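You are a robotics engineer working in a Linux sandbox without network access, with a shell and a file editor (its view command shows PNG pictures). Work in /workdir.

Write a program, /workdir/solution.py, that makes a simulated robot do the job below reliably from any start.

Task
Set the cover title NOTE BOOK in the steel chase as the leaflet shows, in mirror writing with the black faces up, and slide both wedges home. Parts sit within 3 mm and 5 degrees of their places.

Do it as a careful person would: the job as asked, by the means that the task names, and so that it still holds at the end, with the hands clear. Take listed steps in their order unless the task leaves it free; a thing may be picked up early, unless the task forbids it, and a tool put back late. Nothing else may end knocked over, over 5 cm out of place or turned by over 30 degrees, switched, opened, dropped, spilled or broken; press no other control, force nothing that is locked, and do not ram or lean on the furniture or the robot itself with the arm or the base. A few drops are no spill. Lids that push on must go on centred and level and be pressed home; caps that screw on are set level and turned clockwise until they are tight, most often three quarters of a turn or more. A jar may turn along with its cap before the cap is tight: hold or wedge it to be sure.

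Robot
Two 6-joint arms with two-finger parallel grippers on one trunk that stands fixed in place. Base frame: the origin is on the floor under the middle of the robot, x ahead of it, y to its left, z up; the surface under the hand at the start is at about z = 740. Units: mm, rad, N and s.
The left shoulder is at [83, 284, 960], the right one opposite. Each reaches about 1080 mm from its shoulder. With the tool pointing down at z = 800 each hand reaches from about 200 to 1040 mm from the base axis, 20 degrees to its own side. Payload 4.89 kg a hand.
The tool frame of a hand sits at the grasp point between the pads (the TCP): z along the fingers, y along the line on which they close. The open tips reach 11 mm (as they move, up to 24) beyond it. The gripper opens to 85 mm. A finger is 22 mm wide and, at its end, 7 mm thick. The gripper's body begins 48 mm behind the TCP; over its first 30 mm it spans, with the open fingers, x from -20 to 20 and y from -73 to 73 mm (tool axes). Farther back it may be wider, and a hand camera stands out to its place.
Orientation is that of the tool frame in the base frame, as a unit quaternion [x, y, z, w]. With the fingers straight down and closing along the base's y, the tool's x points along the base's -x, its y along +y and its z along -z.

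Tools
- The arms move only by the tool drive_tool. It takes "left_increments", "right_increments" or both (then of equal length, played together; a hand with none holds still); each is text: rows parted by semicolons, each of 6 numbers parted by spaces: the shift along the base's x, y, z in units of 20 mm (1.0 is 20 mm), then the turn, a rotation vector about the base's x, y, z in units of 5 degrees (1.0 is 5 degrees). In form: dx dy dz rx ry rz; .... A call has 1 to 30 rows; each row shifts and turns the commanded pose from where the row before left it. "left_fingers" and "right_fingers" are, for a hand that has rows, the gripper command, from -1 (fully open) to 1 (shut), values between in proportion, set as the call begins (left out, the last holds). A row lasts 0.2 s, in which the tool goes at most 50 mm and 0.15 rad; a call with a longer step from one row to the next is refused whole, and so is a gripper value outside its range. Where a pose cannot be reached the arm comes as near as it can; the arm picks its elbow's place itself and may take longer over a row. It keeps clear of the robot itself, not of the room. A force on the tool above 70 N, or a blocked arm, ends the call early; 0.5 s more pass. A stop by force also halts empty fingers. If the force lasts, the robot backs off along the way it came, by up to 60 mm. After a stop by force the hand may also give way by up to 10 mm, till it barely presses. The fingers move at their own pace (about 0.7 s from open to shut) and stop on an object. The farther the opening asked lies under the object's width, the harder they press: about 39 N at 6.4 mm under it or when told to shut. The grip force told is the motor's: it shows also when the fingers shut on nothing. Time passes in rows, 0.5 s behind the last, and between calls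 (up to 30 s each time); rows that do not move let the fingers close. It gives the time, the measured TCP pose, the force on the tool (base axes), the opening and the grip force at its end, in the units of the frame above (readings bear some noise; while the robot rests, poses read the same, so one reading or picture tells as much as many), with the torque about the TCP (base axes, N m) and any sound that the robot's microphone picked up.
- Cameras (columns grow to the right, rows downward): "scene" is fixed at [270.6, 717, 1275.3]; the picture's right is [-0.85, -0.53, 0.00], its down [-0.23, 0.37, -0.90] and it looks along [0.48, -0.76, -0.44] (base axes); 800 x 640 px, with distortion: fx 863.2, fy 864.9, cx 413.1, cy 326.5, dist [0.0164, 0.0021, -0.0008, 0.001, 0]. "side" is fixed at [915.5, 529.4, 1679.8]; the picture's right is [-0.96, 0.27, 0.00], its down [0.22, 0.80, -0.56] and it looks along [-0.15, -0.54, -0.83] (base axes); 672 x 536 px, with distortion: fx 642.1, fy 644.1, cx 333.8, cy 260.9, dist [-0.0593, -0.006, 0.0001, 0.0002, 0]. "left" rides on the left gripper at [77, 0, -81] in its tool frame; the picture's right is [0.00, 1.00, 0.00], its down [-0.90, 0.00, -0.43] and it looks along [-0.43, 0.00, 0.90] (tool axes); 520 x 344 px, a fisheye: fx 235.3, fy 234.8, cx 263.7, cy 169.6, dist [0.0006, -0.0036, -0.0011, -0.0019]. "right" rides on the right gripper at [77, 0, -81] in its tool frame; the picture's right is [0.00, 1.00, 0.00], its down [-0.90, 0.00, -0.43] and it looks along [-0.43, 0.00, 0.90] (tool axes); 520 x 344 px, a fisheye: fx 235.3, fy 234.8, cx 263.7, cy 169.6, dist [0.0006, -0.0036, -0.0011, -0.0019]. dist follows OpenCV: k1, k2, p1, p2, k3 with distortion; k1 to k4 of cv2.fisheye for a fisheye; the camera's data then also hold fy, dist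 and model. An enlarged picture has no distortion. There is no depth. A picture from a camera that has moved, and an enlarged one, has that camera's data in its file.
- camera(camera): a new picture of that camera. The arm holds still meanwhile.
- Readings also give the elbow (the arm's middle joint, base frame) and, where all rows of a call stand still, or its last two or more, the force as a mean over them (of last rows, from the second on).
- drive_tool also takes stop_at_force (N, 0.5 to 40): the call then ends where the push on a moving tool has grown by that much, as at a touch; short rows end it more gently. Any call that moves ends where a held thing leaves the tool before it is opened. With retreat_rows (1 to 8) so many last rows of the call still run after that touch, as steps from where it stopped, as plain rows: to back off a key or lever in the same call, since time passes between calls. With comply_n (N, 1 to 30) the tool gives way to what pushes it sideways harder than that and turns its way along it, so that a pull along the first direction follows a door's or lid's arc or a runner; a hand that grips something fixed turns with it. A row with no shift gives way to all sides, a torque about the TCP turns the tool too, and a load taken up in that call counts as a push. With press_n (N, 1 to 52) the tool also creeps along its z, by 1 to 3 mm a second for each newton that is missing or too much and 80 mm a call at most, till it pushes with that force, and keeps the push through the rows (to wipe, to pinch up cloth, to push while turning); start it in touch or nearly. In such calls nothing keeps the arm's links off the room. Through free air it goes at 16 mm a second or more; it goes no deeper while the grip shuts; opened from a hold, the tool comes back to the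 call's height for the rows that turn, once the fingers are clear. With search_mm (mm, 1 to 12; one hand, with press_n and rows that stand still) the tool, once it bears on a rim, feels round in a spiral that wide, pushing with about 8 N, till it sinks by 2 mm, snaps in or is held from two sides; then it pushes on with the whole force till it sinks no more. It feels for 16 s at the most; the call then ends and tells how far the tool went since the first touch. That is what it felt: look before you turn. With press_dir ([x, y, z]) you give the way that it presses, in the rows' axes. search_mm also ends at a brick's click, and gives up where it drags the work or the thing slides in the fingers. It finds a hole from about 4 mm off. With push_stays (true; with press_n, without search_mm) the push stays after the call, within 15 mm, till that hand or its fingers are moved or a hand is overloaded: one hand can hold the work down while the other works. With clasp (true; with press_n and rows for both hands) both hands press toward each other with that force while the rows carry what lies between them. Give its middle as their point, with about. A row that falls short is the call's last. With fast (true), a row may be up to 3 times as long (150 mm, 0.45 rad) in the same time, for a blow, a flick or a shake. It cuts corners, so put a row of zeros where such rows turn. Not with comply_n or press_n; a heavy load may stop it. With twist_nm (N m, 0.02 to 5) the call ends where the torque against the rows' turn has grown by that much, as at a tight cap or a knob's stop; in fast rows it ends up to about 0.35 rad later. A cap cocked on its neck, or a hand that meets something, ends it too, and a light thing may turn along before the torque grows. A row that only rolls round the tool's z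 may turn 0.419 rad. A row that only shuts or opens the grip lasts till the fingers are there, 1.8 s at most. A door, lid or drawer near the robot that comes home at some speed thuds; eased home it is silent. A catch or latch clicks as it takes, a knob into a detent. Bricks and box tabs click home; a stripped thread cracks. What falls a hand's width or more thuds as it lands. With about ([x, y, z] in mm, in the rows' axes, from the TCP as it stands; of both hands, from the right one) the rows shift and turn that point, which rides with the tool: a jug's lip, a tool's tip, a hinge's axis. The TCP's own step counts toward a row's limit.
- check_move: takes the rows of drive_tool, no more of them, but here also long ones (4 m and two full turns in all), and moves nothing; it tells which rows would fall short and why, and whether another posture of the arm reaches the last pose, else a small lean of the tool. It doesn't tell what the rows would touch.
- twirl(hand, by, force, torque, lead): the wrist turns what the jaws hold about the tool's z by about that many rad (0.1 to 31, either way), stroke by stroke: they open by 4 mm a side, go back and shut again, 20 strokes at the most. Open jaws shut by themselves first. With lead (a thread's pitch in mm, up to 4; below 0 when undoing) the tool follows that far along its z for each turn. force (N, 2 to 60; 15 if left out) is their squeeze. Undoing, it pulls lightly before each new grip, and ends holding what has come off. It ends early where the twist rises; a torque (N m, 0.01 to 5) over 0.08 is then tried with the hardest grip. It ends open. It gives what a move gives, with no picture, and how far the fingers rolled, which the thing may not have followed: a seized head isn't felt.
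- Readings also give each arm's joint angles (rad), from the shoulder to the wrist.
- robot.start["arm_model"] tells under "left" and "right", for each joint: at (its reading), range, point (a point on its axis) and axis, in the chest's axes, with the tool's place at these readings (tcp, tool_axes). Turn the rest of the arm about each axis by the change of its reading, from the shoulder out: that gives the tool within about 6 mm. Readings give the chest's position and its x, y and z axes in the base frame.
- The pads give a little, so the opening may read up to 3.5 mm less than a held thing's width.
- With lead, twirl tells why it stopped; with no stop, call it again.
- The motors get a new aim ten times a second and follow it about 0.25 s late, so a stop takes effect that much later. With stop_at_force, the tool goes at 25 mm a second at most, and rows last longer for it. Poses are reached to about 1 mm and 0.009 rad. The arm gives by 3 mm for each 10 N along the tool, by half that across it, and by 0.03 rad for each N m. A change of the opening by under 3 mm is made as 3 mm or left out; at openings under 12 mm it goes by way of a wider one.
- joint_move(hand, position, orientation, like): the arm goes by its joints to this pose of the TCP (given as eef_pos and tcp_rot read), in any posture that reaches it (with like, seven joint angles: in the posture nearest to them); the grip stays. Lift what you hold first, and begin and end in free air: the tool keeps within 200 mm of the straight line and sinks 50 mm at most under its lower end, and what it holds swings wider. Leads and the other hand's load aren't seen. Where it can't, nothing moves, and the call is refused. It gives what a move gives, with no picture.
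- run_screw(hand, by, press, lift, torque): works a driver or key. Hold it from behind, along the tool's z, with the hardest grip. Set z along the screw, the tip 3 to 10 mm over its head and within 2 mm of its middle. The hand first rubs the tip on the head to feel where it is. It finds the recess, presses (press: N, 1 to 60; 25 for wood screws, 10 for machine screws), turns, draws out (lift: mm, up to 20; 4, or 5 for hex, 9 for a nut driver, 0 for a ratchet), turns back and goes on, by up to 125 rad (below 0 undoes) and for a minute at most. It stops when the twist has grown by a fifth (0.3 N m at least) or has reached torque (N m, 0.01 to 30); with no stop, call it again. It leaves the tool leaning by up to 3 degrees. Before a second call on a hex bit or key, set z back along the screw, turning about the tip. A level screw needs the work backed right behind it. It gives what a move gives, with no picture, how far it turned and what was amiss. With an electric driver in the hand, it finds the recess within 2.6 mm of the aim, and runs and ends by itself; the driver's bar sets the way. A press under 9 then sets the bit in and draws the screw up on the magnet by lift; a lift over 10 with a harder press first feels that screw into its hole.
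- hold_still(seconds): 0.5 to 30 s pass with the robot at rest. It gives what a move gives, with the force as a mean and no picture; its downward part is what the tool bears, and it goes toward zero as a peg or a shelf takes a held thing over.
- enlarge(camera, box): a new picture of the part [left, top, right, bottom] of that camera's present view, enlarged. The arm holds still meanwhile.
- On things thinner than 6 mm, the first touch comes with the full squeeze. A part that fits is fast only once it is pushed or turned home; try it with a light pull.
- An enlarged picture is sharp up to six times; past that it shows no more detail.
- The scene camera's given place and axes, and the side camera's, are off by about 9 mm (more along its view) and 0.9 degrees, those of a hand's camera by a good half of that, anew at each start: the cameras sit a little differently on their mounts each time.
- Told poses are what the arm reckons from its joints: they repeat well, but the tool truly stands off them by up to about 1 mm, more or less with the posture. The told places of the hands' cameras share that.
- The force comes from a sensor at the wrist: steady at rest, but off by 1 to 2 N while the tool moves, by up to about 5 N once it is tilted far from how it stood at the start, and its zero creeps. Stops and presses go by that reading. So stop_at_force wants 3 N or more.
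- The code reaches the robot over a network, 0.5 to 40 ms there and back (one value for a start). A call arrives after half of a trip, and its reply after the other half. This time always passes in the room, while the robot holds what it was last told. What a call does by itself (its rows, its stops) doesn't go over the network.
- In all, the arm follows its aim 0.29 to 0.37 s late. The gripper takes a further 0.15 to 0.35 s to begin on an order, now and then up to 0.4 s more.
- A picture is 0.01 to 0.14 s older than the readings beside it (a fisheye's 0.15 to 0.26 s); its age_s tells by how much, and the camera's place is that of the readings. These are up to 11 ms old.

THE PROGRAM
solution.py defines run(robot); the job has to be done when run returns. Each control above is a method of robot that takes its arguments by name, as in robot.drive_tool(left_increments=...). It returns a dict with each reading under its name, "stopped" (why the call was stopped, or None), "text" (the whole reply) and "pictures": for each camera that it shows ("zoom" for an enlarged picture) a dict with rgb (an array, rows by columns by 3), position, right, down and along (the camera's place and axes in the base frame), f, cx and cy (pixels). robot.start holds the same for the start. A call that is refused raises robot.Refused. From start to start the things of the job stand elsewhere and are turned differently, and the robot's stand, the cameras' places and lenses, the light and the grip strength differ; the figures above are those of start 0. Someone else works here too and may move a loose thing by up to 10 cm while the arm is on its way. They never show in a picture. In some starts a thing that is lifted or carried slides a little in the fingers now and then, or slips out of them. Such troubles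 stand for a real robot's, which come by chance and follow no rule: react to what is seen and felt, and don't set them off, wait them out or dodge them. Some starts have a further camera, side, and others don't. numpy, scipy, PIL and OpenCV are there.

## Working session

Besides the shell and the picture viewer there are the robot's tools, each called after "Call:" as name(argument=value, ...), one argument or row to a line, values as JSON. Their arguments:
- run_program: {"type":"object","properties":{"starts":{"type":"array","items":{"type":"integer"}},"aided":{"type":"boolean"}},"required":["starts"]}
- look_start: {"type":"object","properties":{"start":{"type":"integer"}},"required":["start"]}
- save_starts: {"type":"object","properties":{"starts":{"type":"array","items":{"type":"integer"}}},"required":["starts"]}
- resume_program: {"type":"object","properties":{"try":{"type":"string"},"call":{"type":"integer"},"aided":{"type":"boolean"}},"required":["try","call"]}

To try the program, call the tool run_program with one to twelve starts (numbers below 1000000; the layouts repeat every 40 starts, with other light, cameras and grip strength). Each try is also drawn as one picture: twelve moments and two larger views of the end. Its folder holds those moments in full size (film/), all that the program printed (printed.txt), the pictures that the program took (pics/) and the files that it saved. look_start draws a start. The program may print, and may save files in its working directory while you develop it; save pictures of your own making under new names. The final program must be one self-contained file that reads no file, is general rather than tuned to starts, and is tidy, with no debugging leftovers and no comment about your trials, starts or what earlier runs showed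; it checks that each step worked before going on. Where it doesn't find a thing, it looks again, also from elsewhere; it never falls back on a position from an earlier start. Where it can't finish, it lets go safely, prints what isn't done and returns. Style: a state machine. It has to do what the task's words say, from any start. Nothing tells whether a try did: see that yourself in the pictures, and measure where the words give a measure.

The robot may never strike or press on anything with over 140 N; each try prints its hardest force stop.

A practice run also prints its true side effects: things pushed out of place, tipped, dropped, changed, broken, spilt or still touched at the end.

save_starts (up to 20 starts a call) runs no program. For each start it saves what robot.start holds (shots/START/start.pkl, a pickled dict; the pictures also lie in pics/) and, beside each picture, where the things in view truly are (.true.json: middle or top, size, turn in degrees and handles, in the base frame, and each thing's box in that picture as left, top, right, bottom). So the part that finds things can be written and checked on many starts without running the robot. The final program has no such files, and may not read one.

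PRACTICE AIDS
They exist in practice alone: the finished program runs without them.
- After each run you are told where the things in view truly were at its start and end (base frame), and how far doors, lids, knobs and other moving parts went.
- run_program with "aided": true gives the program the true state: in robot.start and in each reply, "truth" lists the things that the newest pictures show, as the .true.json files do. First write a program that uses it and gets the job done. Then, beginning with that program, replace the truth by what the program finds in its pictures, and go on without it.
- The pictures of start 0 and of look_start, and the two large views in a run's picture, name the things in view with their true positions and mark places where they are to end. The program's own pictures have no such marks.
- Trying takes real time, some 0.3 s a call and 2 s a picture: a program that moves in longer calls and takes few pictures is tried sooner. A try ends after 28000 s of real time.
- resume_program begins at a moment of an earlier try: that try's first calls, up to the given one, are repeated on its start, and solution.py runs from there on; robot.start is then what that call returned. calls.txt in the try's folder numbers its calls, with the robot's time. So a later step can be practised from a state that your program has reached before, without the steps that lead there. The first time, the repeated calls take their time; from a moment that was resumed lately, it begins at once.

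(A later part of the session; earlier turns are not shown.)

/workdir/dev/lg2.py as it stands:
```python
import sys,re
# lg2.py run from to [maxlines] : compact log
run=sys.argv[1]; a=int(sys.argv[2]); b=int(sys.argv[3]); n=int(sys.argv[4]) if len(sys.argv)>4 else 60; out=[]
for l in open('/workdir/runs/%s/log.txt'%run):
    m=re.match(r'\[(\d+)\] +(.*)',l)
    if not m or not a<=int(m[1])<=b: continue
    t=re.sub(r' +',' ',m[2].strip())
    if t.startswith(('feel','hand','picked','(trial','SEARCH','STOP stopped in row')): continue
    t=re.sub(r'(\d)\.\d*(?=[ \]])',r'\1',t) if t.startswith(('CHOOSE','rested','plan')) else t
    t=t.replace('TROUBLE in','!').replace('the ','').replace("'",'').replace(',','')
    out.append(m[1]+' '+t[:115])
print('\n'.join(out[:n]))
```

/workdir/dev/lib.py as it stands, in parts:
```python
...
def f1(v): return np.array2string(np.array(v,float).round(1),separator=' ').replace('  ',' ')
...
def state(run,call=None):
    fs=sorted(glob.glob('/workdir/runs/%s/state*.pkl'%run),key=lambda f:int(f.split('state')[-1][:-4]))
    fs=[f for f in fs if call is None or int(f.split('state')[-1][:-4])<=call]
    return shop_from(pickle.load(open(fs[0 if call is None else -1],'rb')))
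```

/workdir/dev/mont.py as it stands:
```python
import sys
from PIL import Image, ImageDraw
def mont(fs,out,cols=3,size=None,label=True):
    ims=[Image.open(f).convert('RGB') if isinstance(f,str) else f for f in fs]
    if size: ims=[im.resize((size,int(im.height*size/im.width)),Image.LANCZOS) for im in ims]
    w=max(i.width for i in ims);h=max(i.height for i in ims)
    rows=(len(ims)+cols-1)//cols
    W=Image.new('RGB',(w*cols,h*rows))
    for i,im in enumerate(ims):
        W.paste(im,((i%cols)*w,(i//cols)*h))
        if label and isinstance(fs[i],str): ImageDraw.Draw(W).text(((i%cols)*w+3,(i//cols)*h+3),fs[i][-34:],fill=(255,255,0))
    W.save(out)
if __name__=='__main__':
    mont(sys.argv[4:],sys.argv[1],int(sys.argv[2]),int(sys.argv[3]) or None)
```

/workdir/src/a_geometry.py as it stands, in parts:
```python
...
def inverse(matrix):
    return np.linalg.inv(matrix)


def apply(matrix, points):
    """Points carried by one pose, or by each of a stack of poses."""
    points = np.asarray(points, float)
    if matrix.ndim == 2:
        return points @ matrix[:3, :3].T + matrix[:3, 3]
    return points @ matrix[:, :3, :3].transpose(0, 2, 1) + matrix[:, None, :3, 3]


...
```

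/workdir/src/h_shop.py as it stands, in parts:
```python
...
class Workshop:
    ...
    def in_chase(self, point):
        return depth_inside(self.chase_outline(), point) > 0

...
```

```bash
cd /workdir; cat src/a_geometry.py src/c_view.py src/d_site.py
```

```text
"""Sets NOTE BOOK in the steel chase and locks it up with the two wedges.

Lengths are in mm. A pose is a 4 x 4 matrix in the robot's base frame. The frame of the
chase has its origin on the floor, in the inner corner that the leaflet shows top left;
x runs to the right along the head, y towards the head (so the forme lies at y < 0).
"""
import functools
import itertools

import cv2
import numpy as np
from scipy.optimize import least_squares
from scipy.spatial.transform import Rotation

UP = np.array([0.0, 0.0, 1.0])
DOWN = np.diag([-1.0, 1.0, -1.0])
COMPASS = np.array([(np.cos(a), np.sin(a)) for a in np.arange(40) * np.pi / 20])


# ---------------------------------------------------------------- geometry

def pose(position=(0, 0, 0), rotation=np.eye(3)):
    matrix = np.eye(4)
    matrix[:3, :3], matrix[:3, 3] = rotation, position
    return matrix


def turn(axis, degrees):
    axis = np.eye(3)["xyz".index(axis)] if isinstance(axis, str) else axis
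    return Rotation.from_rotvec(axis * np.radians(degrees)).as_matrix()


def flat(x, y, z, yaw):
    return pose((x, y, z), turn("z", yaw))


def shifted(poses, shift):
    result = np.array(poses)
    result[..., :3, 3] += shift
    return result


def inverse(matrix):
    return np.linalg.inv(matrix)


def apply(matrix, points):
    """Points carried by one pose, or by each of a stack of poses."""
    points = np.asarray(points, float)
    if matrix.ndim == 2:
        return points @ matrix[:3, :3].T + matrix[:3, 3]
    return points @ matrix[:, :3, :3].transpose(0, 2, 1) + matrix[:, None, :3, 3]


def nudged(poses, steps):
    """Poses moved by steps of (shift, rotation vector), each about its own origin."""
    steps = np.atleast_2d(steps)
    result = np.array(np.broadcast_to(poses, (len(steps), 4, 4)))
    result[:, :3, :3] = Rotation.from_rotvec(steps[:, 3:]).as_matrix() @ result[:, :3, :3]
    result[:, :3, 3] += steps[:, :3]
    return result


def yaw_of(matrix):
    return np.degrees(np.arctan2(matrix[1, 0], matrix[0, 0]))


def wrap(degrees):
    return (degrees + 180) % 360 - 180


def unit(vector):
    return vector / (np.linalg.norm(vector, axis=-1, keepdims=True) + 1e-9)


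def box_corners(x, y, z):
    return np.array(list(itertools.product(x, y, z)), float)


def hull(points):
    return cv2.convexHull(np.asarray(points, np.float32)[:, :2].copy())[:, 0]


def sample(image, pixels):
    """Image values at pixel positions of any shape."""
    points = pixels.reshape(-1, 2).astype(np.float32)
    count = len(points)
    points = np.resize(points, (count // 1024 + 1, 1024, 2))
    values = cv2.remap(image, points, None, cv2.INTER_LINEAR, borderMode=cv2.BORDER_REPLICATE)
    return values.reshape(-1, *image.shape[2:])[:count].reshape(pixels.shape[:-1] + image.shape[2:])


def degrees_apart(first, second):
    """The angles between unit vectors."""
    return np.degrees(np.arccos(np.clip((first * second).sum(axis=-1), -1, 1)))


def angle_between(first, second):
    cosine = (np.trace(first[:3, :3].T @ second[:3, :3]) - 1) / 2
    return np.degrees(np.arccos(np.clip(cosine, -1, 1)))


def distance(first, second):
    return np.linalg.norm(first[:3, 3] - second[:3, 3])


def lean_of(tools):
    """Degrees by which a tool, or each of a stack, is off pointing straight down."""
    return degrees_apart(tools[..., :3, 2], -UP)


def along_outline(corners, count):
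    """So many points on each side of a closed outline."""
    shares = np.linspace(0, 1, count, endpoint=False)[:, None, None]
    return (corners + shares * (np.roll(corners, -1, axis=0) - corners)).reshape(-1, corners.shape[1])


def depth_inside(outline, point):
    """How far a point lies inside an outline (below 0: outside)."""
    return cv2.pointPolygonTest(hull(outline), (float(point[0]), float(point[1])), True)


def at_height(outline, z):
    return np.column_stack([outline[:, :2], np.full(len(outline), z)])
# ---------------------------------------------------------------- pictures

# Shades of each material as (log R/G, log B/G), counted from the colour of the board.
SHADES = {
    "board": [(0, 0), (0.03, -0.03), (-0.04, 0.06), (-0.09, 0.02)],
    "table": [(-0.24, 0.05), (-0.32, 0.05), (-0.42, 0.11), (-0.27, 0.15)],
    "grey": [(-0.07, 0.19), (-0.11, 0.24), (-0.14, 0.29), (-0.2, 0.33)],
    "beech": [(0.1, -0.13), (0.15, -0.18), (0.22, -0.28)],
    "walnut": [(0.06, 0.12), (0.13, 0.07), (0.19, 0.0), (0.26, -0.08)],
    "brass": [(0.05, -0.4), (0.09, -0.55), (0.17, -0.5), (0.19, -0.78), (-0.14, -0.33),
              (-0.15, -0.52), (-0.05, -0.75)],
    "orange": [(0.42, -0.42), (0.5, -0.62), (0.56, -0.88)],
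}
MATERIALS = list(SHADES)
SOFTNESS = 0.025


def log_colours(rgb, blur):
    """Per pixel: log R/G, log B/G and log G."""
    red, green, blue = cv2.split(np.log(cv2.GaussianBlur(rgb.astype(np.float32), (0, 0), blur) + 4))
    return cv2.merge([red - green, blue - green, green])


def camera_pose(picture):
    axes = np.column_stack([picture["right"], picture["down"], picture["along"]])
    return pose(picture["position"], Rotation.from_matrix(axes).as_matrix())


class Camera:
    """What is learnt about a hand's camera: its mounting error and its colour cast."""

    def __init__(self):
        self.error = np.eye(4)
        self.board_colour = None

    def balance(self, views):
        """Takes the commonest warm colour in the views as that of the board."""
        colours = np.concatenate([log_colours(v.rgb, 1.5)[::5, ::5].reshape(-1, 3) for v in views])
        warm = colours[(colours[:, 0] > -0.08) & (colours[:, 0] - colours[:, 1] > 0.12)]
        if len(warm) > 300:
            self.board_colour = np.median(warm, axis=0).astype(np.float32)
            for view in views:
                view.cache.clear()
        return self.board_colour is not None


class View:
    """An enlarged (pinhole) picture of a hand's camera."""

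    def __init__(self, picture, camera, hand_solids=()):
        self.rgb, self.camera = picture["rgb"], camera
        self.told = camera_pose(picture)
        self.focal = picture["f"]
        self.middle = np.array([picture["cx"], picture["cy"]]) - 0.5
        self.hand_solids = hand_solids
        self.cache = {}

    @property
    def pose(self):
        return self.told @ self.camera.error

    @property
    def eye(self):
        return self.pose[:3, 3]

    def project(self, points, camera=None):
        camera = self.pose if camera is None else camera
        local = (points - camera[:3, 3]) @ camera[:3, :3]
        return self.middle + self.focal * local[..., :2] / np.maximum(local[..., 2:], 5.0)

    def rays(self, pixels):
        pixels = np.asarray(pixels, float)
        local = np.concatenate([(pixels - self.middle) / self.focal, np.ones_like(pixels[..., :1])], -1)
        return local @ self.pose[:3, :3].T

    def on_plane(self, pixels, z):
        rays = self.rays(pixels)
        return self.eye + rays * (z - self.eye[2]) / np.minimum(rays[..., 2:], -0.05)

    def scale(self, point):
        """Pixels to the mm at a point."""
        return self.focal / max((point - self.eye) @ self.pose[:3, 2], 20.0)

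    def steepness(self, point):
        """1 if it looks straight down on the point, 0 if from its level."""
        return unit(self.eye - point)[2]

    def paint(self, solids, grow=0.0):
        """Mask of what these convex solids cover, each given by its corners and grown by so many mm."""
        mask = np.zeros(self.rgb.shape[:2], np.uint8)
        for corners in solids:
            margin = grow * self.scale(corners.mean(axis=0)) * COMPASS[::5]
            outline = np.clip(hull((self.project(corners)[:, None] + margin).reshape(-1, 2)), -20000, 20000)
            cv2.fillConvexPoly(mask, np.round(outline * 8).astype(np.int32), 1, shift=3)
        return mask > 0

    def _cached(self, key, make):
        if key not in self.cache:
            self.cache[key] = make()
        return self.cache[key]

    def free(self):
        """Pixels that are neither on the rim of the picture nor hidden by the hand."""
        def make():
            mask = ~self.paint(self.hand_solids, 1.0)
            mask[:2], mask[-2:], mask[:, :2], mask[:, -2:] = False, False, False, False
            return mask
        return self._cached("free", make)

    def shows(self, points):
        return sample(self.free().astype(np.float32), self.project(points)) > 0.9

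    def colours(self, blur=1.0):
        return self._cached(blur, lambda: log_colours(self.rgb, blur) - self.camera.board_colour)

    def share(self, material):
        """Per pixel, from 0 to 1, how surely it shows this material (or "black")."""
        return self._cached("shares", self._classify)[material]

    def _classify(self):
        colours = self.colours()
        a, b, light = cv2.split(colours)
        distance = np.array([np.min([np.hypot(a - p, b - q) for p, q in SHADES[m]], axis=0)
                             for m in MATERIALS])
        distance[MATERIALS.index("walnut")] += 0.25 * np.maximum(light + 0.3, 0)
        weight = np.exp((distance.min(axis=0) - distance) / SOFTNESS)
        shares = dict(zip(MATERIALS, weight / weight.sum(axis=0)))
        dark = np.clip((-0.75 - light) / 0.3, 0, 1)
        shares["black"] = (shares["grey"] + shares["walnut"] * (light < -1.1)) * dark
        shares["lead"] = shares["grey"] * (1 - dark)
        shares["dark brown"] = shares["board"] * np.clip((-0.9 - light) / 0.3, 0, 1) * (a > -0.06)
        return shares
# ---------------------------------------------------------------- the work place

def components(mask, least):
    """Pixel coordinates of each patch of a mask that has at least so many pixels."""
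    count, labels, stats, _ = cv2.connectedComponentsWithStats(mask.astype(np.uint8))
    return [np.argwhere(labels == i)[:, ::-1] for i in range(1, count) if stats[i, 4] >= least]


def morph(mask, operation, size):
    kernel = cv2.getStructuringElement(cv2.MORPH_ELLIPSE, (size, size))
    return cv2.morphologyEx(mask.astype(np.uint8), operation, kernel) > 0


class Overview:
    """The views laid together into a map from above, as if all lay at one height."""
    ORIGIN, CELL, CELLS = np.array([350.0, -900.0]), 2.0, (460, 750)

    def __init__(self, views, z):
        grid = self.place(np.dstack(np.meshgrid(*map(np.arange, self.CELLS))))
        grid = np.dstack([grid, np.full(grid.shape[:2], z)])
        self.label = np.full(grid.shape[:2], -1)
        steepest = np.full(grid.shape[:2], 0.3)
        for view in views:
            steep = unit(view.eye - grid)[..., 2] * view.shows(grid)
            shares = np.dstack([view.share(m) for m in MATERIALS[:3]]).astype(np.float32)
            shares = sample(shares, view.project(grid))
            label = np.where(shares.max(axis=2) > 0.5, shares.argmax(axis=2), -1)
            self.label = np.where(steep > steepest, label, self.label)
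            steepest = np.maximum(steep, steepest)

    def place(self, cells):
        return self.ORIGIN + self.CELL * cells

    def mask(self, material):
        return morph(self.label == MATERIALS.index(material), cv2.MORPH_OPEN, 3)

    def patches(self, material, area):
        return [self.place(p) for p in components(self.mask(material), area / self.CELL ** 2)]


def spot_chase(views, z):
    """Rough pose of the middle of the chase's rim: the patch of grey that has its size."""
    best, least = None, 45.0
    for patch in Overview(views, z).patches("grey", 9000):
        (x, y), size, yaw = cv2.minAreaRect(hull(patch))
        if size[0] < size[1]:
            size, yaw = size[::-1], yaw + 90
        misfit = np.abs(np.array(size) - CHASE_OUTSIDE).sum()
        if misfit < least:
            best, least = flat(x, y, z, yaw), misfit
    return best


class Site:
    """The fixed things: the board on the table, the leaflet that leans behind its middle, the walls."""

    def __init__(self, board, table):
        self.board, self.table = board, table
        (_, right, level), (back, left, _) = board.min(axis=0), board.max(axis=0)
        self.foot = back + 9
        self.leaflet = box_corners((self.foot, self.foot + 140), (right + left) / 2 + np.array([-216, 216]),
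                                   [level])[[0, 1, 3, 2]]
        self.leaflet[2:, 2] += 270

    @staticmethod
    def spot(views, level, chase):
        """The site as the views show it, or None. The board is what the green of the table frames around the chase."""
        overview = Overview(views, level)
        tables, green = overview.patches("table", 10000), overview.mask("table")
        green[[0, -1]] = green[:, [0, -1]] = True
        column, row = ((chase[:2] - overview.ORIGIN) / overview.CELL).astype(int)

        def ends(lines, index):
            return index + 0.5 - lines[:, index::-1].argmax(axis=1), index - 0.5 + lines[:, index:].argmax(axis=1)

        right, left = np.median(ends(green.T[column - 30:column + 30], row), axis=1)
        if not tables or abs((left - right) * overview.CELL - BOARD_SIZE[1]) > 40:
            return None
        fronts, backs = ends(green[int(right):int(left)], column)
        board = overview.place(np.array([(np.median(fronts), right), (np.percentile(backs, 25), left)]))
        if abs(np.ptp(board[:, 0]) - BOARD_SIZE[0]) > 25:
            return None
        return Site(box_corners(*board.T, [level])[[0, 1, 3, 2]], hull(np.concatenate(tables)))

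    def roofs(self):
        """The fixed things as flat pieces of surface; the unknown left of the board counts as tall."""
        def slab(x, y, z):
            return box_corners(x, y, [self.board[0, 2] + z])[[0, 1, 3, 2]]

        back, side = self.table[:, 0].max(), self.table[:, 1].min()
        return [self.board, self.leaflet, slab((self.leaflet[2, 0], 1400), self.leaflet[:2, 1], 270),
                slab((back, 1400), (-1100, 800), 900), slab((200, 1400), (-1100, side), 900),
                slab((350, 1400), (self.board[:, 1].max() + 170, 800), 150)]

    def may_hold_part(self, point, eye):
        """Whether a loose part could lie at a point seen from there: near the board, and not behind the leaflet."""
        x, y, z = (point + np.linspace(0, 1, 60)[:, None] * (eye - point)).T
        (foot, right, level), (back, left, top) = self.leaflet[[0, 2]]
        behind = (x > foot - 6) & (y > right - 8) & (y < left + 8) & (z < np.interp(x, (foot, back), (level, top)) + 20)
        return depth_inside(self.board, point) > -150 and not behind.any()


class Terrain:
    """The height of all that is in the way, on a grid of 1 mm, also grown by some margins."""
    ORIGIN, CELLS, MARGINS = np.array([200.0, -1100.0]), np.array([1200, 1900]), (0, 1, 2, 3, 5, 8)

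    def __init__(self, table, roofs):
        self.heights = np.full(self.CELLS, table, np.float32)
        for roof in roofs:
            self._raise(roof)
        self.layers, grown = [], self.heights
        for margin in range(self.MARGINS[-1] + 1):
            if margin in self.MARGINS:
                self.layers.append((margin, grown))
            grown = cv2.dilate(grown, cv2.getStructuringElement((cv2.MORPH_CROSS, cv2.MORPH_RECT)[margin % 2], (3, 3)))

    def _raise(self, roof):
        corners = roof[:, :2] - self.ORIGIN
        low = np.clip(corners.min(axis=0).astype(int), 0, self.CELLS - 1)
        high = np.clip(corners.max(axis=0).astype(int) + 2, low + 1, self.CELLS)
        mask = np.zeros(high - low, np.uint8)
        cv2.fillConvexPoly(mask, np.round((corners - low)[:, ::-1] * 8).astype(np.int32), 1, shift=3)
        a, b, c = np.linalg.lstsq(np.column_stack([corners - low, np.ones(len(roof))]), roof[:, 2], rcond=None)[0]
        x, y = np.ogrid[:mask.shape[0], :mask.shape[1]]
        window = self.heights[low[0]:high[0], low[1]:high[1]]
        window[:] = np.maximum(window, mask * np.clip(a * x + b * y + c, roof[:, 2].min(), roof[:, 2].max()))

    def cells(self, points):
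        cells = np.clip(np.round(points[..., :2] - self.ORIGIN).astype(int), 0, self.CELLS - 1)
        return cells[..., 0] * self.CELLS[1] + cells[..., 1]

    def height(self, points):
        return self.heights.ravel()[self.cells(points)]

    def clearance(self, points):
        """For each set in a stack of sets of points, the margin that it keeps; -1 if it hits something."""
        cells, z = self.cells(points), points[..., 2]
        result, alive = np.full(len(points), -1.0), np.arange(len(points))
        for margin, heights in self.layers:
            alive = alive[(z[alive] >= heights.ravel()[cells[alive]] + 1.2 + 0.5 * margin).all(axis=1)]
            result[alive] = margin
        return result

    def room(self, points, z):
        """How far around each point all is flat at this height."""
        level = (np.abs(self.heights - z) < 0.5).astype(np.uint8)
        return cv2.distanceTransform(level, cv2.DIST_L2, 5).ravel()[self.cells(points)]


def rim_marks(view, rim, reach):
    """Where the outer edge of the rim shows in a view: (points of the rim, normals, pixels)."""
    grey = view.colours()[..., 1] - view.colours()[..., 0]
    corners = at_height(np.array(rectangle(*RIM_SEEN)), 0)
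    scale = view.scale(rim[:3, 3])
    offsets = np.arange(-reach * scale - 4, reach * scale + 4.1, 0.5)
    marks = []
    for start, end in zip(corners, np.roll(corners, -1, axis=0)):
        for share in np.linspace(0.12, 0.88, 7):
            points = start + np.outer(share + np.linspace(-0.05, 0.05, 21), end - start)
            world = apply(rim, points)
            if not view.shows(world).all():
                continue
            pixels = view.project(world)
            along = unit(pixels[-1] - pixels[0])
            normal = np.array([-along[1], along[0]])
            normal *= np.sign(normal @ (pixels[10] - view.project(rim[:3, 3])))
            profile = sample(grey, pixels[:, None] + offsets[:, None] * normal).mean(axis=0)
            drop = np.convolve(profile, [-1] * 4 + [0] + [1] * 4, "valid") / 4
            peak = drop.argmax()
            if drop[peak] > 0.05 and 3 < peak < len(drop) - 4:
                weight = np.maximum(drop[peak - 4:peak + 5] - 0.5 * drop[peak], 0)
                offset = weight @ offsets[peak:peak + 9] / weight.sum()
                marks.append((points[10], normal, pixels[10] + offset * normal))
    return [np.array(column) for column in zip(*marks)]


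def fit_rim(views, rim, reaches, calibrate=False, known=False):
    """The rim's pose on its level, or None.

    With calibrate, the camera's mounting error is fitted too; with known, the given pose is trusted.
    """
    camera, given, error = views[0].camera, rim, views[0].camera.error
    prior = np.array([1.0 if known else 0.0] * 3 + [0.15, 0.15, 0.07] + [0.4] * 3)[:9 if calibrate else 3]
    values = np.zeros(len(prior))

    def place(p):
        return nudged(given, [p[0], p[1], 0, 0, 0, p[2] / 100])[0]

    def mount(p):
        return nudged(np.eye(4), np.append(p[3:6], p[6:] / 200))[0] if calibrate else error

    def misses(p):
        return np.concatenate([((v.project(apply(place(p), points), v.told @ mount(p)) - pixels) * normals).sum(axis=1)
                               / v.scale(rim[:3, 3]) for v, points, normals, pixels in marks])

    def softened(p):
        miss = misses(p)
        return np.append(miss / (1 + (miss / (0.2 * reach)) ** 2) ** 0.25, p * prior)

    for reach in reaches:
        marks = [(v, *m) for v in views for m in [rim_marks(v, rim, reach)] if m]
        if sum(len(m[1]) for m in marks) < 6:
            return None
        values = least_squares(softened, values).x
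        rim, camera.error = place(values), mount(values)
    good = np.abs(misses(values)) < 1.2
    points = np.concatenate([m[1] for m in marks])[good]
    on_ends = (np.abs(points[:, 0]) > RIM_SEEN[0] / 2 - 1).sum()
    return rim if good.mean() > 0.7 and min(on_ends, len(points) - on_ends) >= 3 else None


def rim_stays(view, rim):
    """Whether what the view shows of the rim is where it was."""
    marks = rim_marks(view, rim, 5)
    if not marks:
        return False
    points, normals, pixels = marks
    misses = ((view.project(apply(rim, points)) - pixels) * normals).sum(axis=1) / view.scale(rim[:3, 3])
    return (np.abs(misses) < 1.8).sum() >= max(4, 0.7 * len(misses))
```

```bash
cd /workdir; cat dev/hooks.py dev/build.py dev/lib.py dev/summ2.sh; python3 dev/lg2.py 018_start743 739 800
```

```text
# ======== development hooks ========
import pickle, time, traceback, base64, copy, os
MAX_CALLS=1100; RESUME=None; STOP_AFTER=99; VERBOSE=1; KEEP=False
class Spy:
    def __init__(s,robot): s.r=robot; s.start=robot.start; s.Refused=robot.Refused; s.n=0; s.truth={}; s.pics=0; s.t=0; s.last=[]
    def __getattr__(s,name):
        def call(**kw):
            s.n+=1
            r=getattr(s.r,name)(**kw)
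            s.t=r.get('time',s.t)
            if name=='enlarge': s.pics+=1; s.last=r.get('truth') or []
            if r.get('stopped') and 'as much as was asked' not in r['stopped']: log('   STOP',r['stopped'][:150])
            return r
        return call
SPY=None; JOB=None
def log(*a):
    with open('log.txt','a') as f: print('[%d]'%SPY.n,*a,file=f)
def f1(v): return np.array2string(np.array(v,float).round(1),separator=' ').replace('  ',' ')
def truth_near(p,mat=None):
    T=[t for t in SPY.last if 'chase' not in t['name']]
    return min(T,key=lambda t:np.linalg.norm(np.array(t['centre'])-p),default=None)
def vs_truth(kind,P):
    c=apply(P,[0,0,1.5*(kind.glyph is not None)]); t=truth_near(c)
    if t is None or kind.name=='wedge': return ''
    return '| T %s d%s yaw%+.1f tilt %d'%(t['name'].split()[-1],f1(c-t['centre']),(yaw_of(P)-t['yaw']+90)%180-90,t['tilt'])
def keep(name,obj):
    if KEEP: pickle.dump(obj,open('%03d_%s.pkl'%(SPY.n,name),'wb'))
def bare(v):
    return dict(v.__dict__,cache={},camera=dict(v.camera.__dict__))
def draw(name,v,items):
    img=np.clip(v.rgb*1.2,0,255).astype(np.uint8)
    for kind,P in items:
        c=v.project(apply(P,kind.corners))
        for i,j in kind.edges:
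            if j<4 or len(items)==1: cv2.line(img,tuple(np.round(c[i]*8).astype(int)),tuple(np.round(c[j]*8).astype(int)),(255,0,0) if j<4 else (0,255,255),1,cv2.LINE_AA,3)
    cv2.imwrite('d%03d_%s.jpg'%(SPY.n,name),img[...,::-1])
_make_out=Workshop.make_out; _trial=guesses_by_trial
def guesses_by_trial(*a):
    log('   (trial)'); return _trial(*a)
def make_out(s,part,S,middle):
    keep('rec',(part.material,[(bare(v),o) for v,o in S],snapshot(s),s.loose.index(part),SPY.last,middle))
    k,P,r=_make_out(s,part,S,middle)
    log('   rec',len(S),s.arm.side[0],k.name,'r%.2f'%r,f1(P[:3,3]),'yaw %.0f face %d tilt %.0f low %.1f'%(yaw_of(P),k.face_down(P),np.degrees(np.arccos(np.clip(P[2,2],-1,1))),k.lowest(P)),vs_truth(k,P))
    draw('rec',S[-1][0],[(k,P)])
    return k,P,r
Workshop.make_out=make_out
_slid=slid_in_hand
def slid_in_hand(kind,view,place,axes):
    P=_slid(kind,view,place,axes); keep('hand',(kind.name,bare(view),place,axes,SPY.last))
    if P is not None:
        d=axes.T@(P-place)[:3,3]; a=axes.T@Rotation.from_matrix(P[:3,:3]@place[:3,:3].T).as_rotvec(degrees=True)
        log('   SLID',f1(d),f1(a),vs_truth(kind,P)); draw('hand',view,[(kind,P)])
    else: log('   hand',vs_truth(kind,place))
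    return P
_climb=Evidence.climb; BEST=[0]
def climb(s,*a,**k):
    P,r=_climb(s,*a,**k); BEST[0]=max(BEST[0],r); return P,r
Evidence.climb=climb
_locate=Workshop.locate
def locate(s,slot,view):
    if slot is s.filled()[0]: keep('check',(bare(view),s.rim,[(i,x.place) for i,x in enumerate(s.slots)],SPY.last))
    st=slot.stirred; BEST[0]=0; ok=_locate(s,slot,view); r=BEST[0]
    d=(slot.place-slot.home)[:2,3]*[1,-1]; y=wrap(yaw_of(slot.place)-yaw_of(slot.home))
    if st or r<0.82 or np.abs(d).max()>1.5 or s.slots[-1].place is not None:
        log('   at' if ok else '   NOT at',slot.kind.name,'r%.2f'%r,f1(d),'%.1fdeg'%y,vs_truth(slot.kind,s.chase@slot.place))
    if slot is s.filled()[-1] or not ok: draw('check',view,[(x.kind,s.chase@x.place) for x in s.filled()])
    return ok
Workshop.locate=locate
_stock=Workshop.take_stock
def take_stock(s,views):
    old=list(s.loose); _stock(s,views); P=lambda p:(p.kind.name if p.kind else p.material[:2],*p.middle[:2].astype(int).tolist(),int(p.area))
    a=[P(p) for p in s.loose if p not in old]; b=[P(p) for p in old if p not in s.loose]
    if a or b: log('   stock','+%s'%a if a else '','-%s'%b if b else '')
Workshop.take_stock=take_stock
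_fit_rim=fit_rim
def fit_rim(views,rim,reaches,calibrate=False,known=False):
    r=_fit_rim(views,rim,reaches,calibrate,known)
    if calibrate:
        e=views[0].camera.error; keep('calib',([bare(v) for v in views],rim))
        log('   calib',None if r is None else (f1(r[:3,3]),round(yaw_of(r),2)),f1(e[:3,3]),f1(Rotation.from_matrix(e[:3,:3]).as_rotvec(degrees=True)),[(t['centre'],t['yaw']) for t in SPY.last if 'chase' in t['name']])
    elif r is None: log('   rim not fitted')
    elif distance(r,rim)>1.2 or angle_between(r,rim)>0.7: log('   rim moved',f1((r-rim)[:2,3]),'%.1f'%angle_between(r,rim))
    return r
fit_rim.__globals__['fit_rim']=fit_rim
_stays=rim_stays
def rim_stays(v,r):
    x=_stays(v,r)
    if not x: log('   rim does not stay')
    return x
_feel=Arm.feel
def feel(s,goal,force,slow=10.0):
    st=s.tool; t=_feel(s,goal,force,slow); u=unit((goal-st)[:3,3])
    if VERBOSE>1: log('   feel',force,'touch' if t else 'free','left %.1f of %.1f'%((goal-s.tool)[:3,3]@u,distance(goal,st)))
    return t
Arm.feel=feel
DROPS=0; DROP_FROM=0; RNG=None; DROPPED=set()
_drive=Arm.drive
def drive(s,path,opening=None,**o):
    global RNG
    j=JOB
    if DROPS and s.load is not None and j.face is None and j.goal is not None and not o and len(path)>4 and j.slot not in DROPPED and j.slots.index(j.slot)>=DROP_FROM and np.linalg.norm((path[-1]-j.goal[0])[:2,3])<40 and j.in_chase(path[-1][:3,3]):
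        if RNG is None: RNG=np.random.default_rng(int(abs(j.rim[0,3])*1000))
        DROPPED.add(j.slot)
        if RNG.random()<DROPS:
            k=max(1,len(path)-int(RNG.integers(2,7))); w=s.opening
            _drive(s,path[:k]); s.load=None
            tail=nudged(path[k:],np.tile(np.append(RNG.normal(0,5,2),[0,*RNG.normal(0,.06,3)]),(len(path)-k,1)))
            _drive(s,tail,w+8); _drive(s,[s.tool],0)
            log('   INJECTED',j.slot.kind.name)
            raise Trouble('the part slipped out of the fingers')
    return _drive(s,path,opening,**o)
Arm.drive=drive
def snapshot(job):
    P=lambda p:dict(p.__dict__,kind=p.kind and p.kind.name)
    return dict(level=job.level,site=(job.site.board,job.site.table),rim=job.rim,cams={h:a.camera.__dict__ for h,a in job.arms.items()},arm=job.arm.side,
      slots=[{k:getattr(s,k) for k in('place','pushes','full_pushes','stirred','stops','adoptions')} for s in job.slots],loose=[P(p) for p in job.loose],mount={h:(a.mount,{k:v for k,v in a.lens.items() if k!='rgb'}) for h,a in job.arms.items()})
def restore(job,d):
    job.level,job.rim,job.calibrated,job.surveys=d['level'],d['rim'],True,1
    job.site=Site(*d['site']); job.arm=job.arms[d['arm']]
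    for h,a in job.arms.items(): a.camera.__dict__.update(d['cams'][h]); a.mount=d['mount'][h][0]
    for s,v in zip(job.slots,d['slots']): s.__dict__.update(v)
    for p in d['loose']:
        q=Part(None); q.__dict__.update(p); q.kind=KINDS.get(p['kind']); job.loose.append(q)
def run(robot):
    global SPY,JOB
    SPY=Spy(robot)
    if RESUME:
        d=pickle.loads(base64.b64decode(RESUME))
        SPY.start=dict(robot.start,pictures={h:dict(d['mount'][h][1],rgb=np.zeros((344,520,3))) for h in('left','right')})
    JOB=job=Job(SPY); state=job.begin
    if RESUME: restore(job,d); state=job.choose
    t0=time.time(); c0=time.process_time(); troubles=0
    while state is not None:
        name=state.__name__
        if name=='choose':
            pickle.dump(snapshot(job),open('state%03d.pkl'%SPY.n,'wb'))
            if len(job.filled())>=STOP_AFTER or SPY.n>MAX_CALLS: state=job.finish
        if SPY.n>MAX_CALLS+100: break
        try:
            state=state()
            if name=='survey' and job.site: log('SURVEY',f1(job.site.board[[0,2],:2].ravel()),'level %.1f'%job.level,len(job.loose))
            if name=='choose' and job.slot: log('CHOOSE',job.slots.index(job.slot),job.slot.kind.name,job.part and f1(job.part.middle),'e',job.effort)
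            if name=='plan' and state==job.pick:
                T=job.part.place@job.grip.tools[0]
                log('   plan',job.arm.side,'face',job.face,'merit %.2f w %.1f open %.0f lean %.0f'%(job.grip.merits[0],job.grip.widths[0],job.opening,lean_of(T)),'tip',f1(apply(job.grip.tools[0],[0,0,tip_reach(job.grip.widths[0])])))
            if name=='plan' and state==job.check: log('   ADOPTED')
            if name=='pick': log('   picked %.1f'%job.arm.width)
            if name=='lower' and job.face is not None: log('   rested',f1(job.part.middle))
            if name in('search','give_up'): log('  ',name.upper())
            if name=='drag': log('   DRAG',f1(job.part.middle),job.part.failures)
            if name=='push': log('   push',job.shove[0].kind.name,'v' if job.shove[1][1] else 'u',len(job.shove[0].stops))
        except (Trouble,robot.Refused) as e:
            log('TROUBLE in',name,':',e); troubles+=1
            state={job.finish:None,job.give_up:job.finish}.get(state,job.recover)
        except Exception:
            log('CRASH',traceback.format_exc()); raise
    log('END calls',SPY.n,'pics',SPY.pics,'sim',SPY.t,'real %.0f cpu %.0f'%(time.time()-t0,time.process_time()-c0),'troubles',troubles)
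import glob,sys
src="\n\n".join(open(f).read() for f in sorted(glob.glob('/workdir/src/*.py')))
if 'final' not in sys.argv:
    src+="\n\n"+open('/workdir/dev/hooks.py').read()
    for a in sys.argv[1:]:
        if '=' in a: src+="\n"+a+"\n"
        if a.endswith('.pkl'):
            import base64; src+="\nRESUME=%r\n"%base64.b64encode(open(a,'rb').read())
open('/workdir/solution.py','w').write(src); compile(src,'solution.py','exec')
import glob,pickle,sys,numpy as np
exec("\n\n".join(open(f).read() for f in sorted(glob.glob('/workdir/src/*.py'))))
def unbare(d):
    v=View.__new__(View); v.__dict__.update(d); c=Camera(); c.__dict__.update(d['camera']); v.camera=c; v.cache={}; return v
def f1(v): return np.array2string(np.array(v,float).round(1),separator=' ').replace('  ',' ')
def truth_near(T,p):
    T=[t for t in T if 'chase' not in t['name']]
    return min(T,key=lambda t:np.linalg.norm(np.array(t['centre'])-p),default=None)
def shop():
    w=Workshop.__new__(Workshop); w.slots=make_slots(); w.loose=[]; return w
import json
def zoom_view(run,call,cam):
    calls=[l.split() for l in open('/workdir/runs/%s/calls.txt'%run)]
    n=sum(1 for l in calls if l[0].isdigit() and int(l[0])<=int(call) and l[3] in('enlarge','camera'))
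    f=sorted(glob.glob('/workdir/runs/%s/pics/*_zoom.png'%run),key=lambda f:int(f.split('/')[-1].split('_')[0]))[n-1]
    d=json.load(open(f[:-3]+'json')); d['rgb']=cv2.imread(f)[...,::-1].copy(); v=View(d,cam); v.hand_solids=[apply(v.told@inverse(state(run).arms['right'].mount),s) for s in finger_solids(85)]; return v
def cams(run):
    d=pickle.load(open(sorted(glob.glob('/workdir/runs/%s/state*.pkl'%run))[0],'rb')); out={}
    for h,c in d['cams'].items(): out[h]=Camera(); out[h].__dict__.update(c)
    return out
PAL=dict(board=(200,190,160),table=(0,110,60),grey=(130,140,190),beech=(255,200,200),walnut=(120,40,10),brass=(255,255,0),orange=(255,110,0))
def classes(v):
    im=sum(v.share(m)[...,None]*np.array(c) for m,c in PAL.items())*(1-v.share('black')[...,None])
    return im.astype(np.uint8)
def show(ims,cols,size):
    sys.path.insert(0,'/workdir/dev'); from mont import mont; from PIL import Image
    mont([Image.fromarray(i) for i in ims],'/tmp/a.png',cols,size)
def shop_from(d):
    w=Workshop.__new__(Workshop); w.slots=make_slots(); w.loose=[]; w.misses=[]; w.level,w.rim=d['level'],d['rim']
    w.site=Site(*d['site']) if isinstance(d['site'],tuple) else Site(d['site']['board'],d['site']['table'])
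    for s,v in zip(w.slots,d['slots']): s.__dict__.update(v if isinstance(v,dict) else dict(place=v[0]))
    for p in d['loose']:
        q=Part(None); q.__dict__.update(p); q.kind=KINDS.get(p['kind']); w.loose.append(q)
    w.arms={}
    for h in SHOULDERS:
        a=w.arms[h]=Arm.__new__(Arm); a.side=h; a.shoulder=SHOULDERS[h]; a.mount=d['mount'][h][0]; a.load=None
        a.reading={h+'_tcp_rot':[0,1,0,0],h+'_eef_pos':PARKED[h][:3,3],h+'_opening':85}
    w.arm=w.arms['right']
    return w
def state(run,call=None):
    fs=sorted(glob.glob('/workdir/runs/%s/state*.pkl'%run),key=lambda f:int(f.split('state')[-1][:-4]))
    fs=[f for f in fs if call is None or int(f.split('state')[-1][:-4])<=call]
    return shop_from(pickle.load(open(fs[0 if call is None else -1],'rb')))
#!/bin/bash
# summ2.sh NNN : short digest of a batch
cd /workdir
for r in runs/$1_start*; do python3 - $r <<'PY'
import sys,re
r=sys.argv[1]; out=[]; w=[]; n={'trial':0,'rim does':0,'SEARCH':0}
for l in open(r+'/log.txt'):
    l=re.sub(r' +',' ',l.strip())
    for k in n: n[k]+=k in l
    if re.search(r'TROUBLE|NOT at|ADOPT|DRAG|SLID|CRASH|GIVE',l): out.append(l.replace('TROUBLE in ','!').replace('the ','')[:70])
    if re.search(r'\] at wedge',l): w.append(l.split('wedge ')[1])
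    if 'END' in l: end=l.split('END ')[1]
print(r[5:],end,n,'surveys',open(r+'/log.txt').read().count('SURVEY'),'\n   W',w[-2:],''.join('\n   '+o for o in out))
PY
done
739 at spacer r0.85 [-0.4 1.8] 0.0deg | T spacer d[-1.1 -0.5 1.5] yaw+0.0 tilt 0
739 at B r0.93 [0.7 0.4] 0.0deg | T b d[ 0.3 -0.9 1. ] yaw+0.0 tilt 0
739 CHOOSE 13 short stick [ 715 -303 765 ] e 1
743 rec 2 r long stick r0.77 [ 711.1 -310.1 763.5] yaw -90 face 1 tilt 5 low 753.0 | T stick d[ 0.1 -0.1 2.5] yaw+0.1 t
743 CHOOSE 13 short stick [ 586 -375 765 ] e 2
747 rec 2 r short stick r0.79 [ 590.1 -370. 762. ] yaw 120 face 1 tilt 0 low 753.0 | T stick d[ 0.1 -0. 1. ] yaw+0.0 ti
747 plan right face 1 merit 2 w 16 open 30 lean 0 tip [-3 -0 -3]
755 rested [435 -60 750 ]
755 CHOOSE 13 short stick [435 -60 750 ] e 3
759 rec 2 r short stick r0.87 [435.7 -60.9 750. ] yaw 90 face 1 tilt 0 low 741.0 | T stick d[ 0.7 -0.9 1. ] yaw-0.2 til
759 plan right face 1 merit 2 w 16 open 30 lean 0 tip [-3 -0 -3]
767 rested [434 -60 750 ]
767 CHOOSE 13 short stick [434 -60 750 ] e 4
771 rec 2 r short stick r0.88 [435.8 -60.7 750. ] yaw -90 face 1 tilt 0 low 741.0 | T stick d[ 0.8 -0.7 1. ] yaw+0.1 ti
771 plan right face 1 merit 2 w 16 open 30 lean 0 tip [-3 -0 -3]
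779 rested [435 -58 750 ]
779 CHOOSE 13 short stick [435 -58 750 ] e 5
783 rec 2 r short stick r0.85 [436.2 -58.8 750. ] yaw 90 face 1 tilt 0 low 741.0 | T stick d[ 0.2 -0.8 1. ] yaw-0.4 til
783 plan right face 1 merit 2 w 16 open 30 lean 0 tip [-3 -0 -3]
791 rested [436 -60 750 ]
791 CHOOSE 13 short stick [436 -60 750 ] e 6
795 rec 2 r short stick r0.87 [435.8 -60.5 750. ] yaw 90 face 1 tilt 0 low 741.0 | T stick d[ 0.8 -0.5 1. ] yaw-0.1 til
795 plan right face 1 merit 2 w 16 open 30 lean 0 tip [-3 -0 -3]
```

```bash
cd /workdir; export OMP_NUM_THREADS=1 OPENBLAS_NUM_THREADS=1; python3 dev/lg2.py 018_start743 895 1100 60; cat > /tmp/t1.py <<'E'
exec(open('/workdir/dev/lib.py').read())
w=state('018_start743',759)
for p in w.loose: print(p.material,p.kind and p.kind.name,f1(p.middle),int(p.area),p.failures,w.in_chase(p.middle), f1(apply(inverse(w.chase),p.middle)))
for s in w.slots: print(s.kind.name, None if s.place is None else f1((s.place-s.home)[:3,3]))
E
python3 /tmp/t1.py
```

```text
899 rested [434 -60 750 ]
899 CHOOSE 13 short stick [434 -60 750 ] e 15
903 rec 2 r short stick r0.84 [435.5 -60.8 750. ] yaw 90 face 1 tilt 0 low 741.0 | T stick d[ 0.5 -0.8 1. ] yaw-0.3 til
903 plan right face 1 merit 2 w 16 open 30 lean 0 tip [-3 -0 -3]
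908 ! carry : part slipped out of fingers
913 stock +[(wa 421 -35 1226)]
913 CHOOSE 13 short stick [421 -35 765 ] e 18
917 rec 2 r short stick r0.75 [422.1 -34.7 751.5] yaw 10 face 5 tilt 90 low 741.0 | T stick d[ 0.1 -0.7 1.5] yaw-43.8 t
917 plan right face 4 merit 2 w 18 open 32 lean 30 tip [ 0 23 0 ]
925 rested [434 -29 780 ]
925 CHOOSE 13 short stick [434 -29 780 ] e 19
929 rec 2 r short stick r0.82 [433.6 -29.7 780. ] yaw -0 face 4 tilt 90 low 741.0 | T stick d[ 0.6 -0.7 1. ] yaw-0.3 ti
929 plan right face 1 merit 1 w 16 open 30 lean 60 tip [-3 3 1]
933 ! pick : part slipped out of fingers
938 stock +[(wa 443 -74 1190)]
938 CHOOSE 13 short stick [443 -74 765 ] e 22
942 rec 2 r short stick r0.72 [448.7 -77.6 751.5] yaw 169 face 5 tilt 90 low 741.0 | T stick d[ 0.7 -0.6 1.5] yaw+36.6 
942 plan right face 4 merit 2 w 18 open 32 lean 30 tip [ 0 23 0 ]
950 rested [435 -60 780 ]
950 CHOOSE 13 short stick [435 -60 780 ] e 23
954 rec 2 r short stick r0.84 [430. -60.8 780. ] yaw 1 face 4 tilt 90 low 741.0 | T stick d[0. 0.2 1. ] yaw+1.2 tilt 90
954 plan right face 1 merit 1 w 16 open 30 lean 60 tip [-3 3 1]
962 rested [435 -59 750 ]
962 CHOOSE 13 short stick [435 -59 750 ] e 24
966 rec 2 r short stick r0.87 [436.5 -59.9 750. ] yaw -90 face 1 tilt 0 low 741.0 | T stick d[0.5 0.1 1. ] yaw-0.1 tilt
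966 plan right face 1 merit 2 w 16 open 30 lean 0 tip [-3 -0 -3]
974 rested [435 -59 750 ]
974 CHOOSE 13 short stick [435 -59 750 ] e 25
992 stock +[(or 830 -221 993) (or 844 26 997)]
992 SURVEY [ 559. -491. 883. 349.] level 753.0 4
994 at spacer r0.85 [-0.4 1.7] 0.0deg | T spacer d[-1.2 -0.3 1.5] yaw+0.1 tilt 0
994 CHOOSE 13 short stick [435 -59 750 ] e 38
998 rec 2 r short stick r0.86 [435.1 -60. 750. ] yaw -91 face 1 tilt 0 low 741.0 | T stick d[0.1 0. 1. ] yaw-0.6 tilt 0
998 plan right face None merit 2 w 12 open 26 lean 0 tip [ -5 -23 -3]
1005 INJECTED short stick
1005 ! carry : part slipped out of fingers
1010 stock +[(wa 640 -132 1613)]
1010 CHOOSE 13 short stick [ 640 -132 765 ] e 41
1014 rec 2 r short stick r0.80 [ 638.1 -134.3 772.1] yaw -132 face 3 tilt 87 low 760.0 | T stick d[ 0.1 -0.3 1.1] yaw-4.
1014 plan right face 4 merit 1 w 18 open 26 lean 44 tip [-2 0 0 ]
1022 rested [435 -59 780 ]
1022 CHOOSE 13 short stick [435 -59 780 ] e 42
1026 rec 2 r short stick r0.84 [436.3 -59.4 780. ] yaw 1 face 4 tilt 90 low 741.0 | T stick d[ 0.3 -0.4 1. ] yaw+0.2 til
1026 plan right face 1 merit 1 w 16 open 30 lean 60 tip [-3 3 1]
1034 rested [434 -60 750 ]
1034 CHOOSE 13 short stick [434 -60 750 ] e 43
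1038 rec 2 r short stick r0.86 [436. -60.4 750. ] yaw -90 face 1 tilt 0 low 741.0 | T stick d[ 0. -0.4 1. ] yaw-0.4 tilt
1038 plan right face None merit 2 w 12 open 26 lean 0 tip [ -5 -23 -3]
1055 push short stick v 0
1057 at spacer r0.85 [-0.4 1.9] 0.0deg | T spacer d[-1.5 -0.7 1.5] yaw+0.1 tilt 0
1057 at short stick r0.95 [ 0.8 10.9] 0.0deg | T stick d[0.1 0. 1. ] yaw+0.1 tilt 0
1061 push short stick v 1
1063 at spacer r0.85 [-0.5 1.9] 0.0deg | T spacer d[-0.8 -0.5 1.5] yaw+0.1 tilt 0
1063 at short stick r0.95 [0.6 0.5] 0.0deg | T stick d[0.3 0.3 1. ] yaw+1.1 tilt 0
1063 CHOOSE 14 long stick [ 711 -310 763] e 1
1067 rec 2 r long stick r0.70 [ 710.7 -310.2 762. ] yaw -90 face 1 tilt 0 low 753.0 | T stick d[-0.3 -0.2 1. ] yaw+0.2 t
1067 plan right face None merit 2 w 24 open 38 lean 0 tip [44 9 -3]
1084 push long stick v 1
1086 at long stick r0.96 [1. 0.8] 0.0deg | T stick d[ 0.2 -0.4 1. ] yaw+0.1 tilt 0
1086 CHOOSE 15 wedge [844 26 765 ] e 1
orange None [ 829.1 -220.2 765. ] 913 0 False [235.  82.8  5. ]
orange None [844.1 26.5 765. ] 921 0 False [-11.8 97.9  5. ]
walnut long stick [ 711.1 -310.1 763.5] 3960 0 False [324.7 -35.2  3.5]
lead None [ 732.9 -144.2 765. ] 198 3 True [158.8 -13.4  5. ]
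lead None [ 717.9 -142.1 765. ] 301 3 True [156.8 -28.3  5. ]
walnut short stick [435.4 -60.5 750. ] 1131 0 False [ 75. -310.8 -10. ]
bar [0.2 0.6 0. ]
block [-0.3 0.6 0. ]
spacer [-0.3 0.  0. ]
E [ 0.3 -0.3 0. ]
T [-0.2 -0.4 0. ]
O [-0. -0.4 0. ]
N [ 0.2 -0.4 0. ]
rule [-0.1 -0.4 0. ]
spacer [-0.4 -1.8 0. ]
K [ 0.1 -0.5 0. ]
O [-0.4 -0.6 0. ]
O [-0.3 -0.5 0. ]
B [ 0.7 -0.4 0. ]
short stick None
long stick None
wedge None
wedge None
```

```bash
cd /workdir; python3 dev/lg2.py 018_start743 0 740 400 | grep -n -E "le 7[0-9][0-9] -1[345]|\[ ?7[123][0-9] -1[345]|INJECT" | head -40; cat dev/pic.py; cat dev/lg2.py
```

```text
102:385 INJECTED N
123:452 INJECTED rule
125:457 stock +[(br 730 -195 1587) (le 733 -143 186)]
126:457 CHOOSE 7 rule [ 733 -143 765 ] e 4
131:471 stock +[(le 730 -144 208)]
132:471 CHOOSE 7 rule [ 730 -144 765 ] e 5
133:477 stock +[(le 716 -141 325) (be 717 -215 283)]
134:477 CHOOSE 7 rule [ 716 -141 765 ] e 6
136:491 stock +[(le 732 -144 198) (le 717 -142 301)]
166:600 INJECTED O
# pic.py cols size run:call ...   -> /tmp/a.png
import sys,glob; sys.path.insert(0,'/workdir/dev')
from mont import mont
fs=[]
for a in sys.argv[3:]:
    run,cs=a.split(':')
    for c in cs.split(','):
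        if c[0]=='d': fs+=glob.glob('/workdir/runs/%s/d%03d_*.jpg'%(run,int(c[1:])))[:1]; continue
        calls=[l.split() for l in open('/workdir/runs/%s/calls.txt'%run)]
        n=sum(1 for l in calls if l[0].isdigit() and int(l[0])<=int(c) and l[3] in('enlarge','camera'))
        P=sorted([f for f in glob.glob('/workdir/runs/%s/pics/*_zoom.png'%run)],key=lambda f:int(f.split('/')[-1].split('_')[0]))
        fs.append(P[n-1])
mont(fs,'/tmp/a.png',int(sys.argv[1]),int(sys.argv[2]))
import sys,re
# lg2.py run from to [maxlines] : compact log
run=sys.argv[1]; a=int(sys.argv[2]); b=int(sys.argv[3]); n=int(sys.argv[4]) if len(sys.argv)>4 else 60; out=[]
for l in open('/workdir/runs/%s/log.txt'%run):
    m=re.match(r'\[(\d+)\] +(.*)',l)
    if not m or not a<=int(m[1])<=b: continue
    t=re.sub(r' +',' ',m[2].strip())
    if t.startswith(('feel','hand','picked','(trial','SEARCH','STOP stopped in row')): continue
    t=re.sub(r'(\d)\.\d*(?=[ \]])',r'\1',t) if t.startswith(('CHOOSE','rested','plan')) else t
    t=t.replace('TROUBLE in','!').replace('the ','').replace("'",'').replace(',','')
    out.append(m[1]+' '+t[:115])
print('\n'.join(out[:n]))
```

```bash
cd /workdir; python3 dev/lg2.py 018_start743 452 500; python3 dev/pic.py 4 380 018_start743:455,457,459,461,471,477,489,491
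```

```text
452 INJECTED rule
452 ! carry : part slipped out of fingers
457 stock +[(br 730 -195 1587) (le 733 -143 186)]
457 CHOOSE 7 rule [ 733 -143 765 ] e 4
461 rec 2 r spacer r0.64 [ 742.7 -137.6 755.6] yaw -4 face 1 tilt 31 low 741.0 | T n d[ 29.7 -32.6 -15.4] yaw+85.6 tilt
463 rec 3 r spacer r0.59 [ 710.4 -161.1 764.7] yaw -87 face 1 tilt 11 low 753.0 | T rule d[-16.6 29.9 -12.3] yaw+1.6 ti
465 rec 4 r spacer r0.43 [ 733.4 -130.7 751.1] yaw 97 face 2 tilt 115 low 735.3 | T n d[ 20.4 -25.7 -19.9] yaw+7.0 tilt
467 rec 5 r spacer r0.40 [ 733.7 -136.4 757.5] yaw -177 face 4 tilt 67 low 741.0 | T n d[ 20.7 -31.4 -13.5] yaw-87.1 ti
471 stock +[(le 730 -144 208)]
471 CHOOSE 7 rule [ 730 -144 765 ] e 5
477 stock +[(le 716 -141 325) (be 717 -215 283)]
477 CHOOSE 7 rule [ 716 -141 765 ] e 6
483 rec 2 r spacer r0.51 [ 734.5 -134.8 750.5] yaw -178 face 0 tilt 180 low 741.0 | T n d[ 21.5 -29.8 -20.5] yaw-88.2 t
491 stock +[(le 732 -144 198) (le 717 -142 301)]
491 CHOOSE 7 rule [ 731 -195 765] e 7
495 rec 2 r rule r0.80 [ 726.7 -191.9 776.3] yaw 91 face 1 tilt 15 low 753.0 | T rule d[-0.3 -1.3 0.7] yaw+0.0 tilt 16
495 stock -[(be 717 -215 283)]
495 plan right face None merit 2 w 8 open 22 lean 15 tip [ 0 0 -7]
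```

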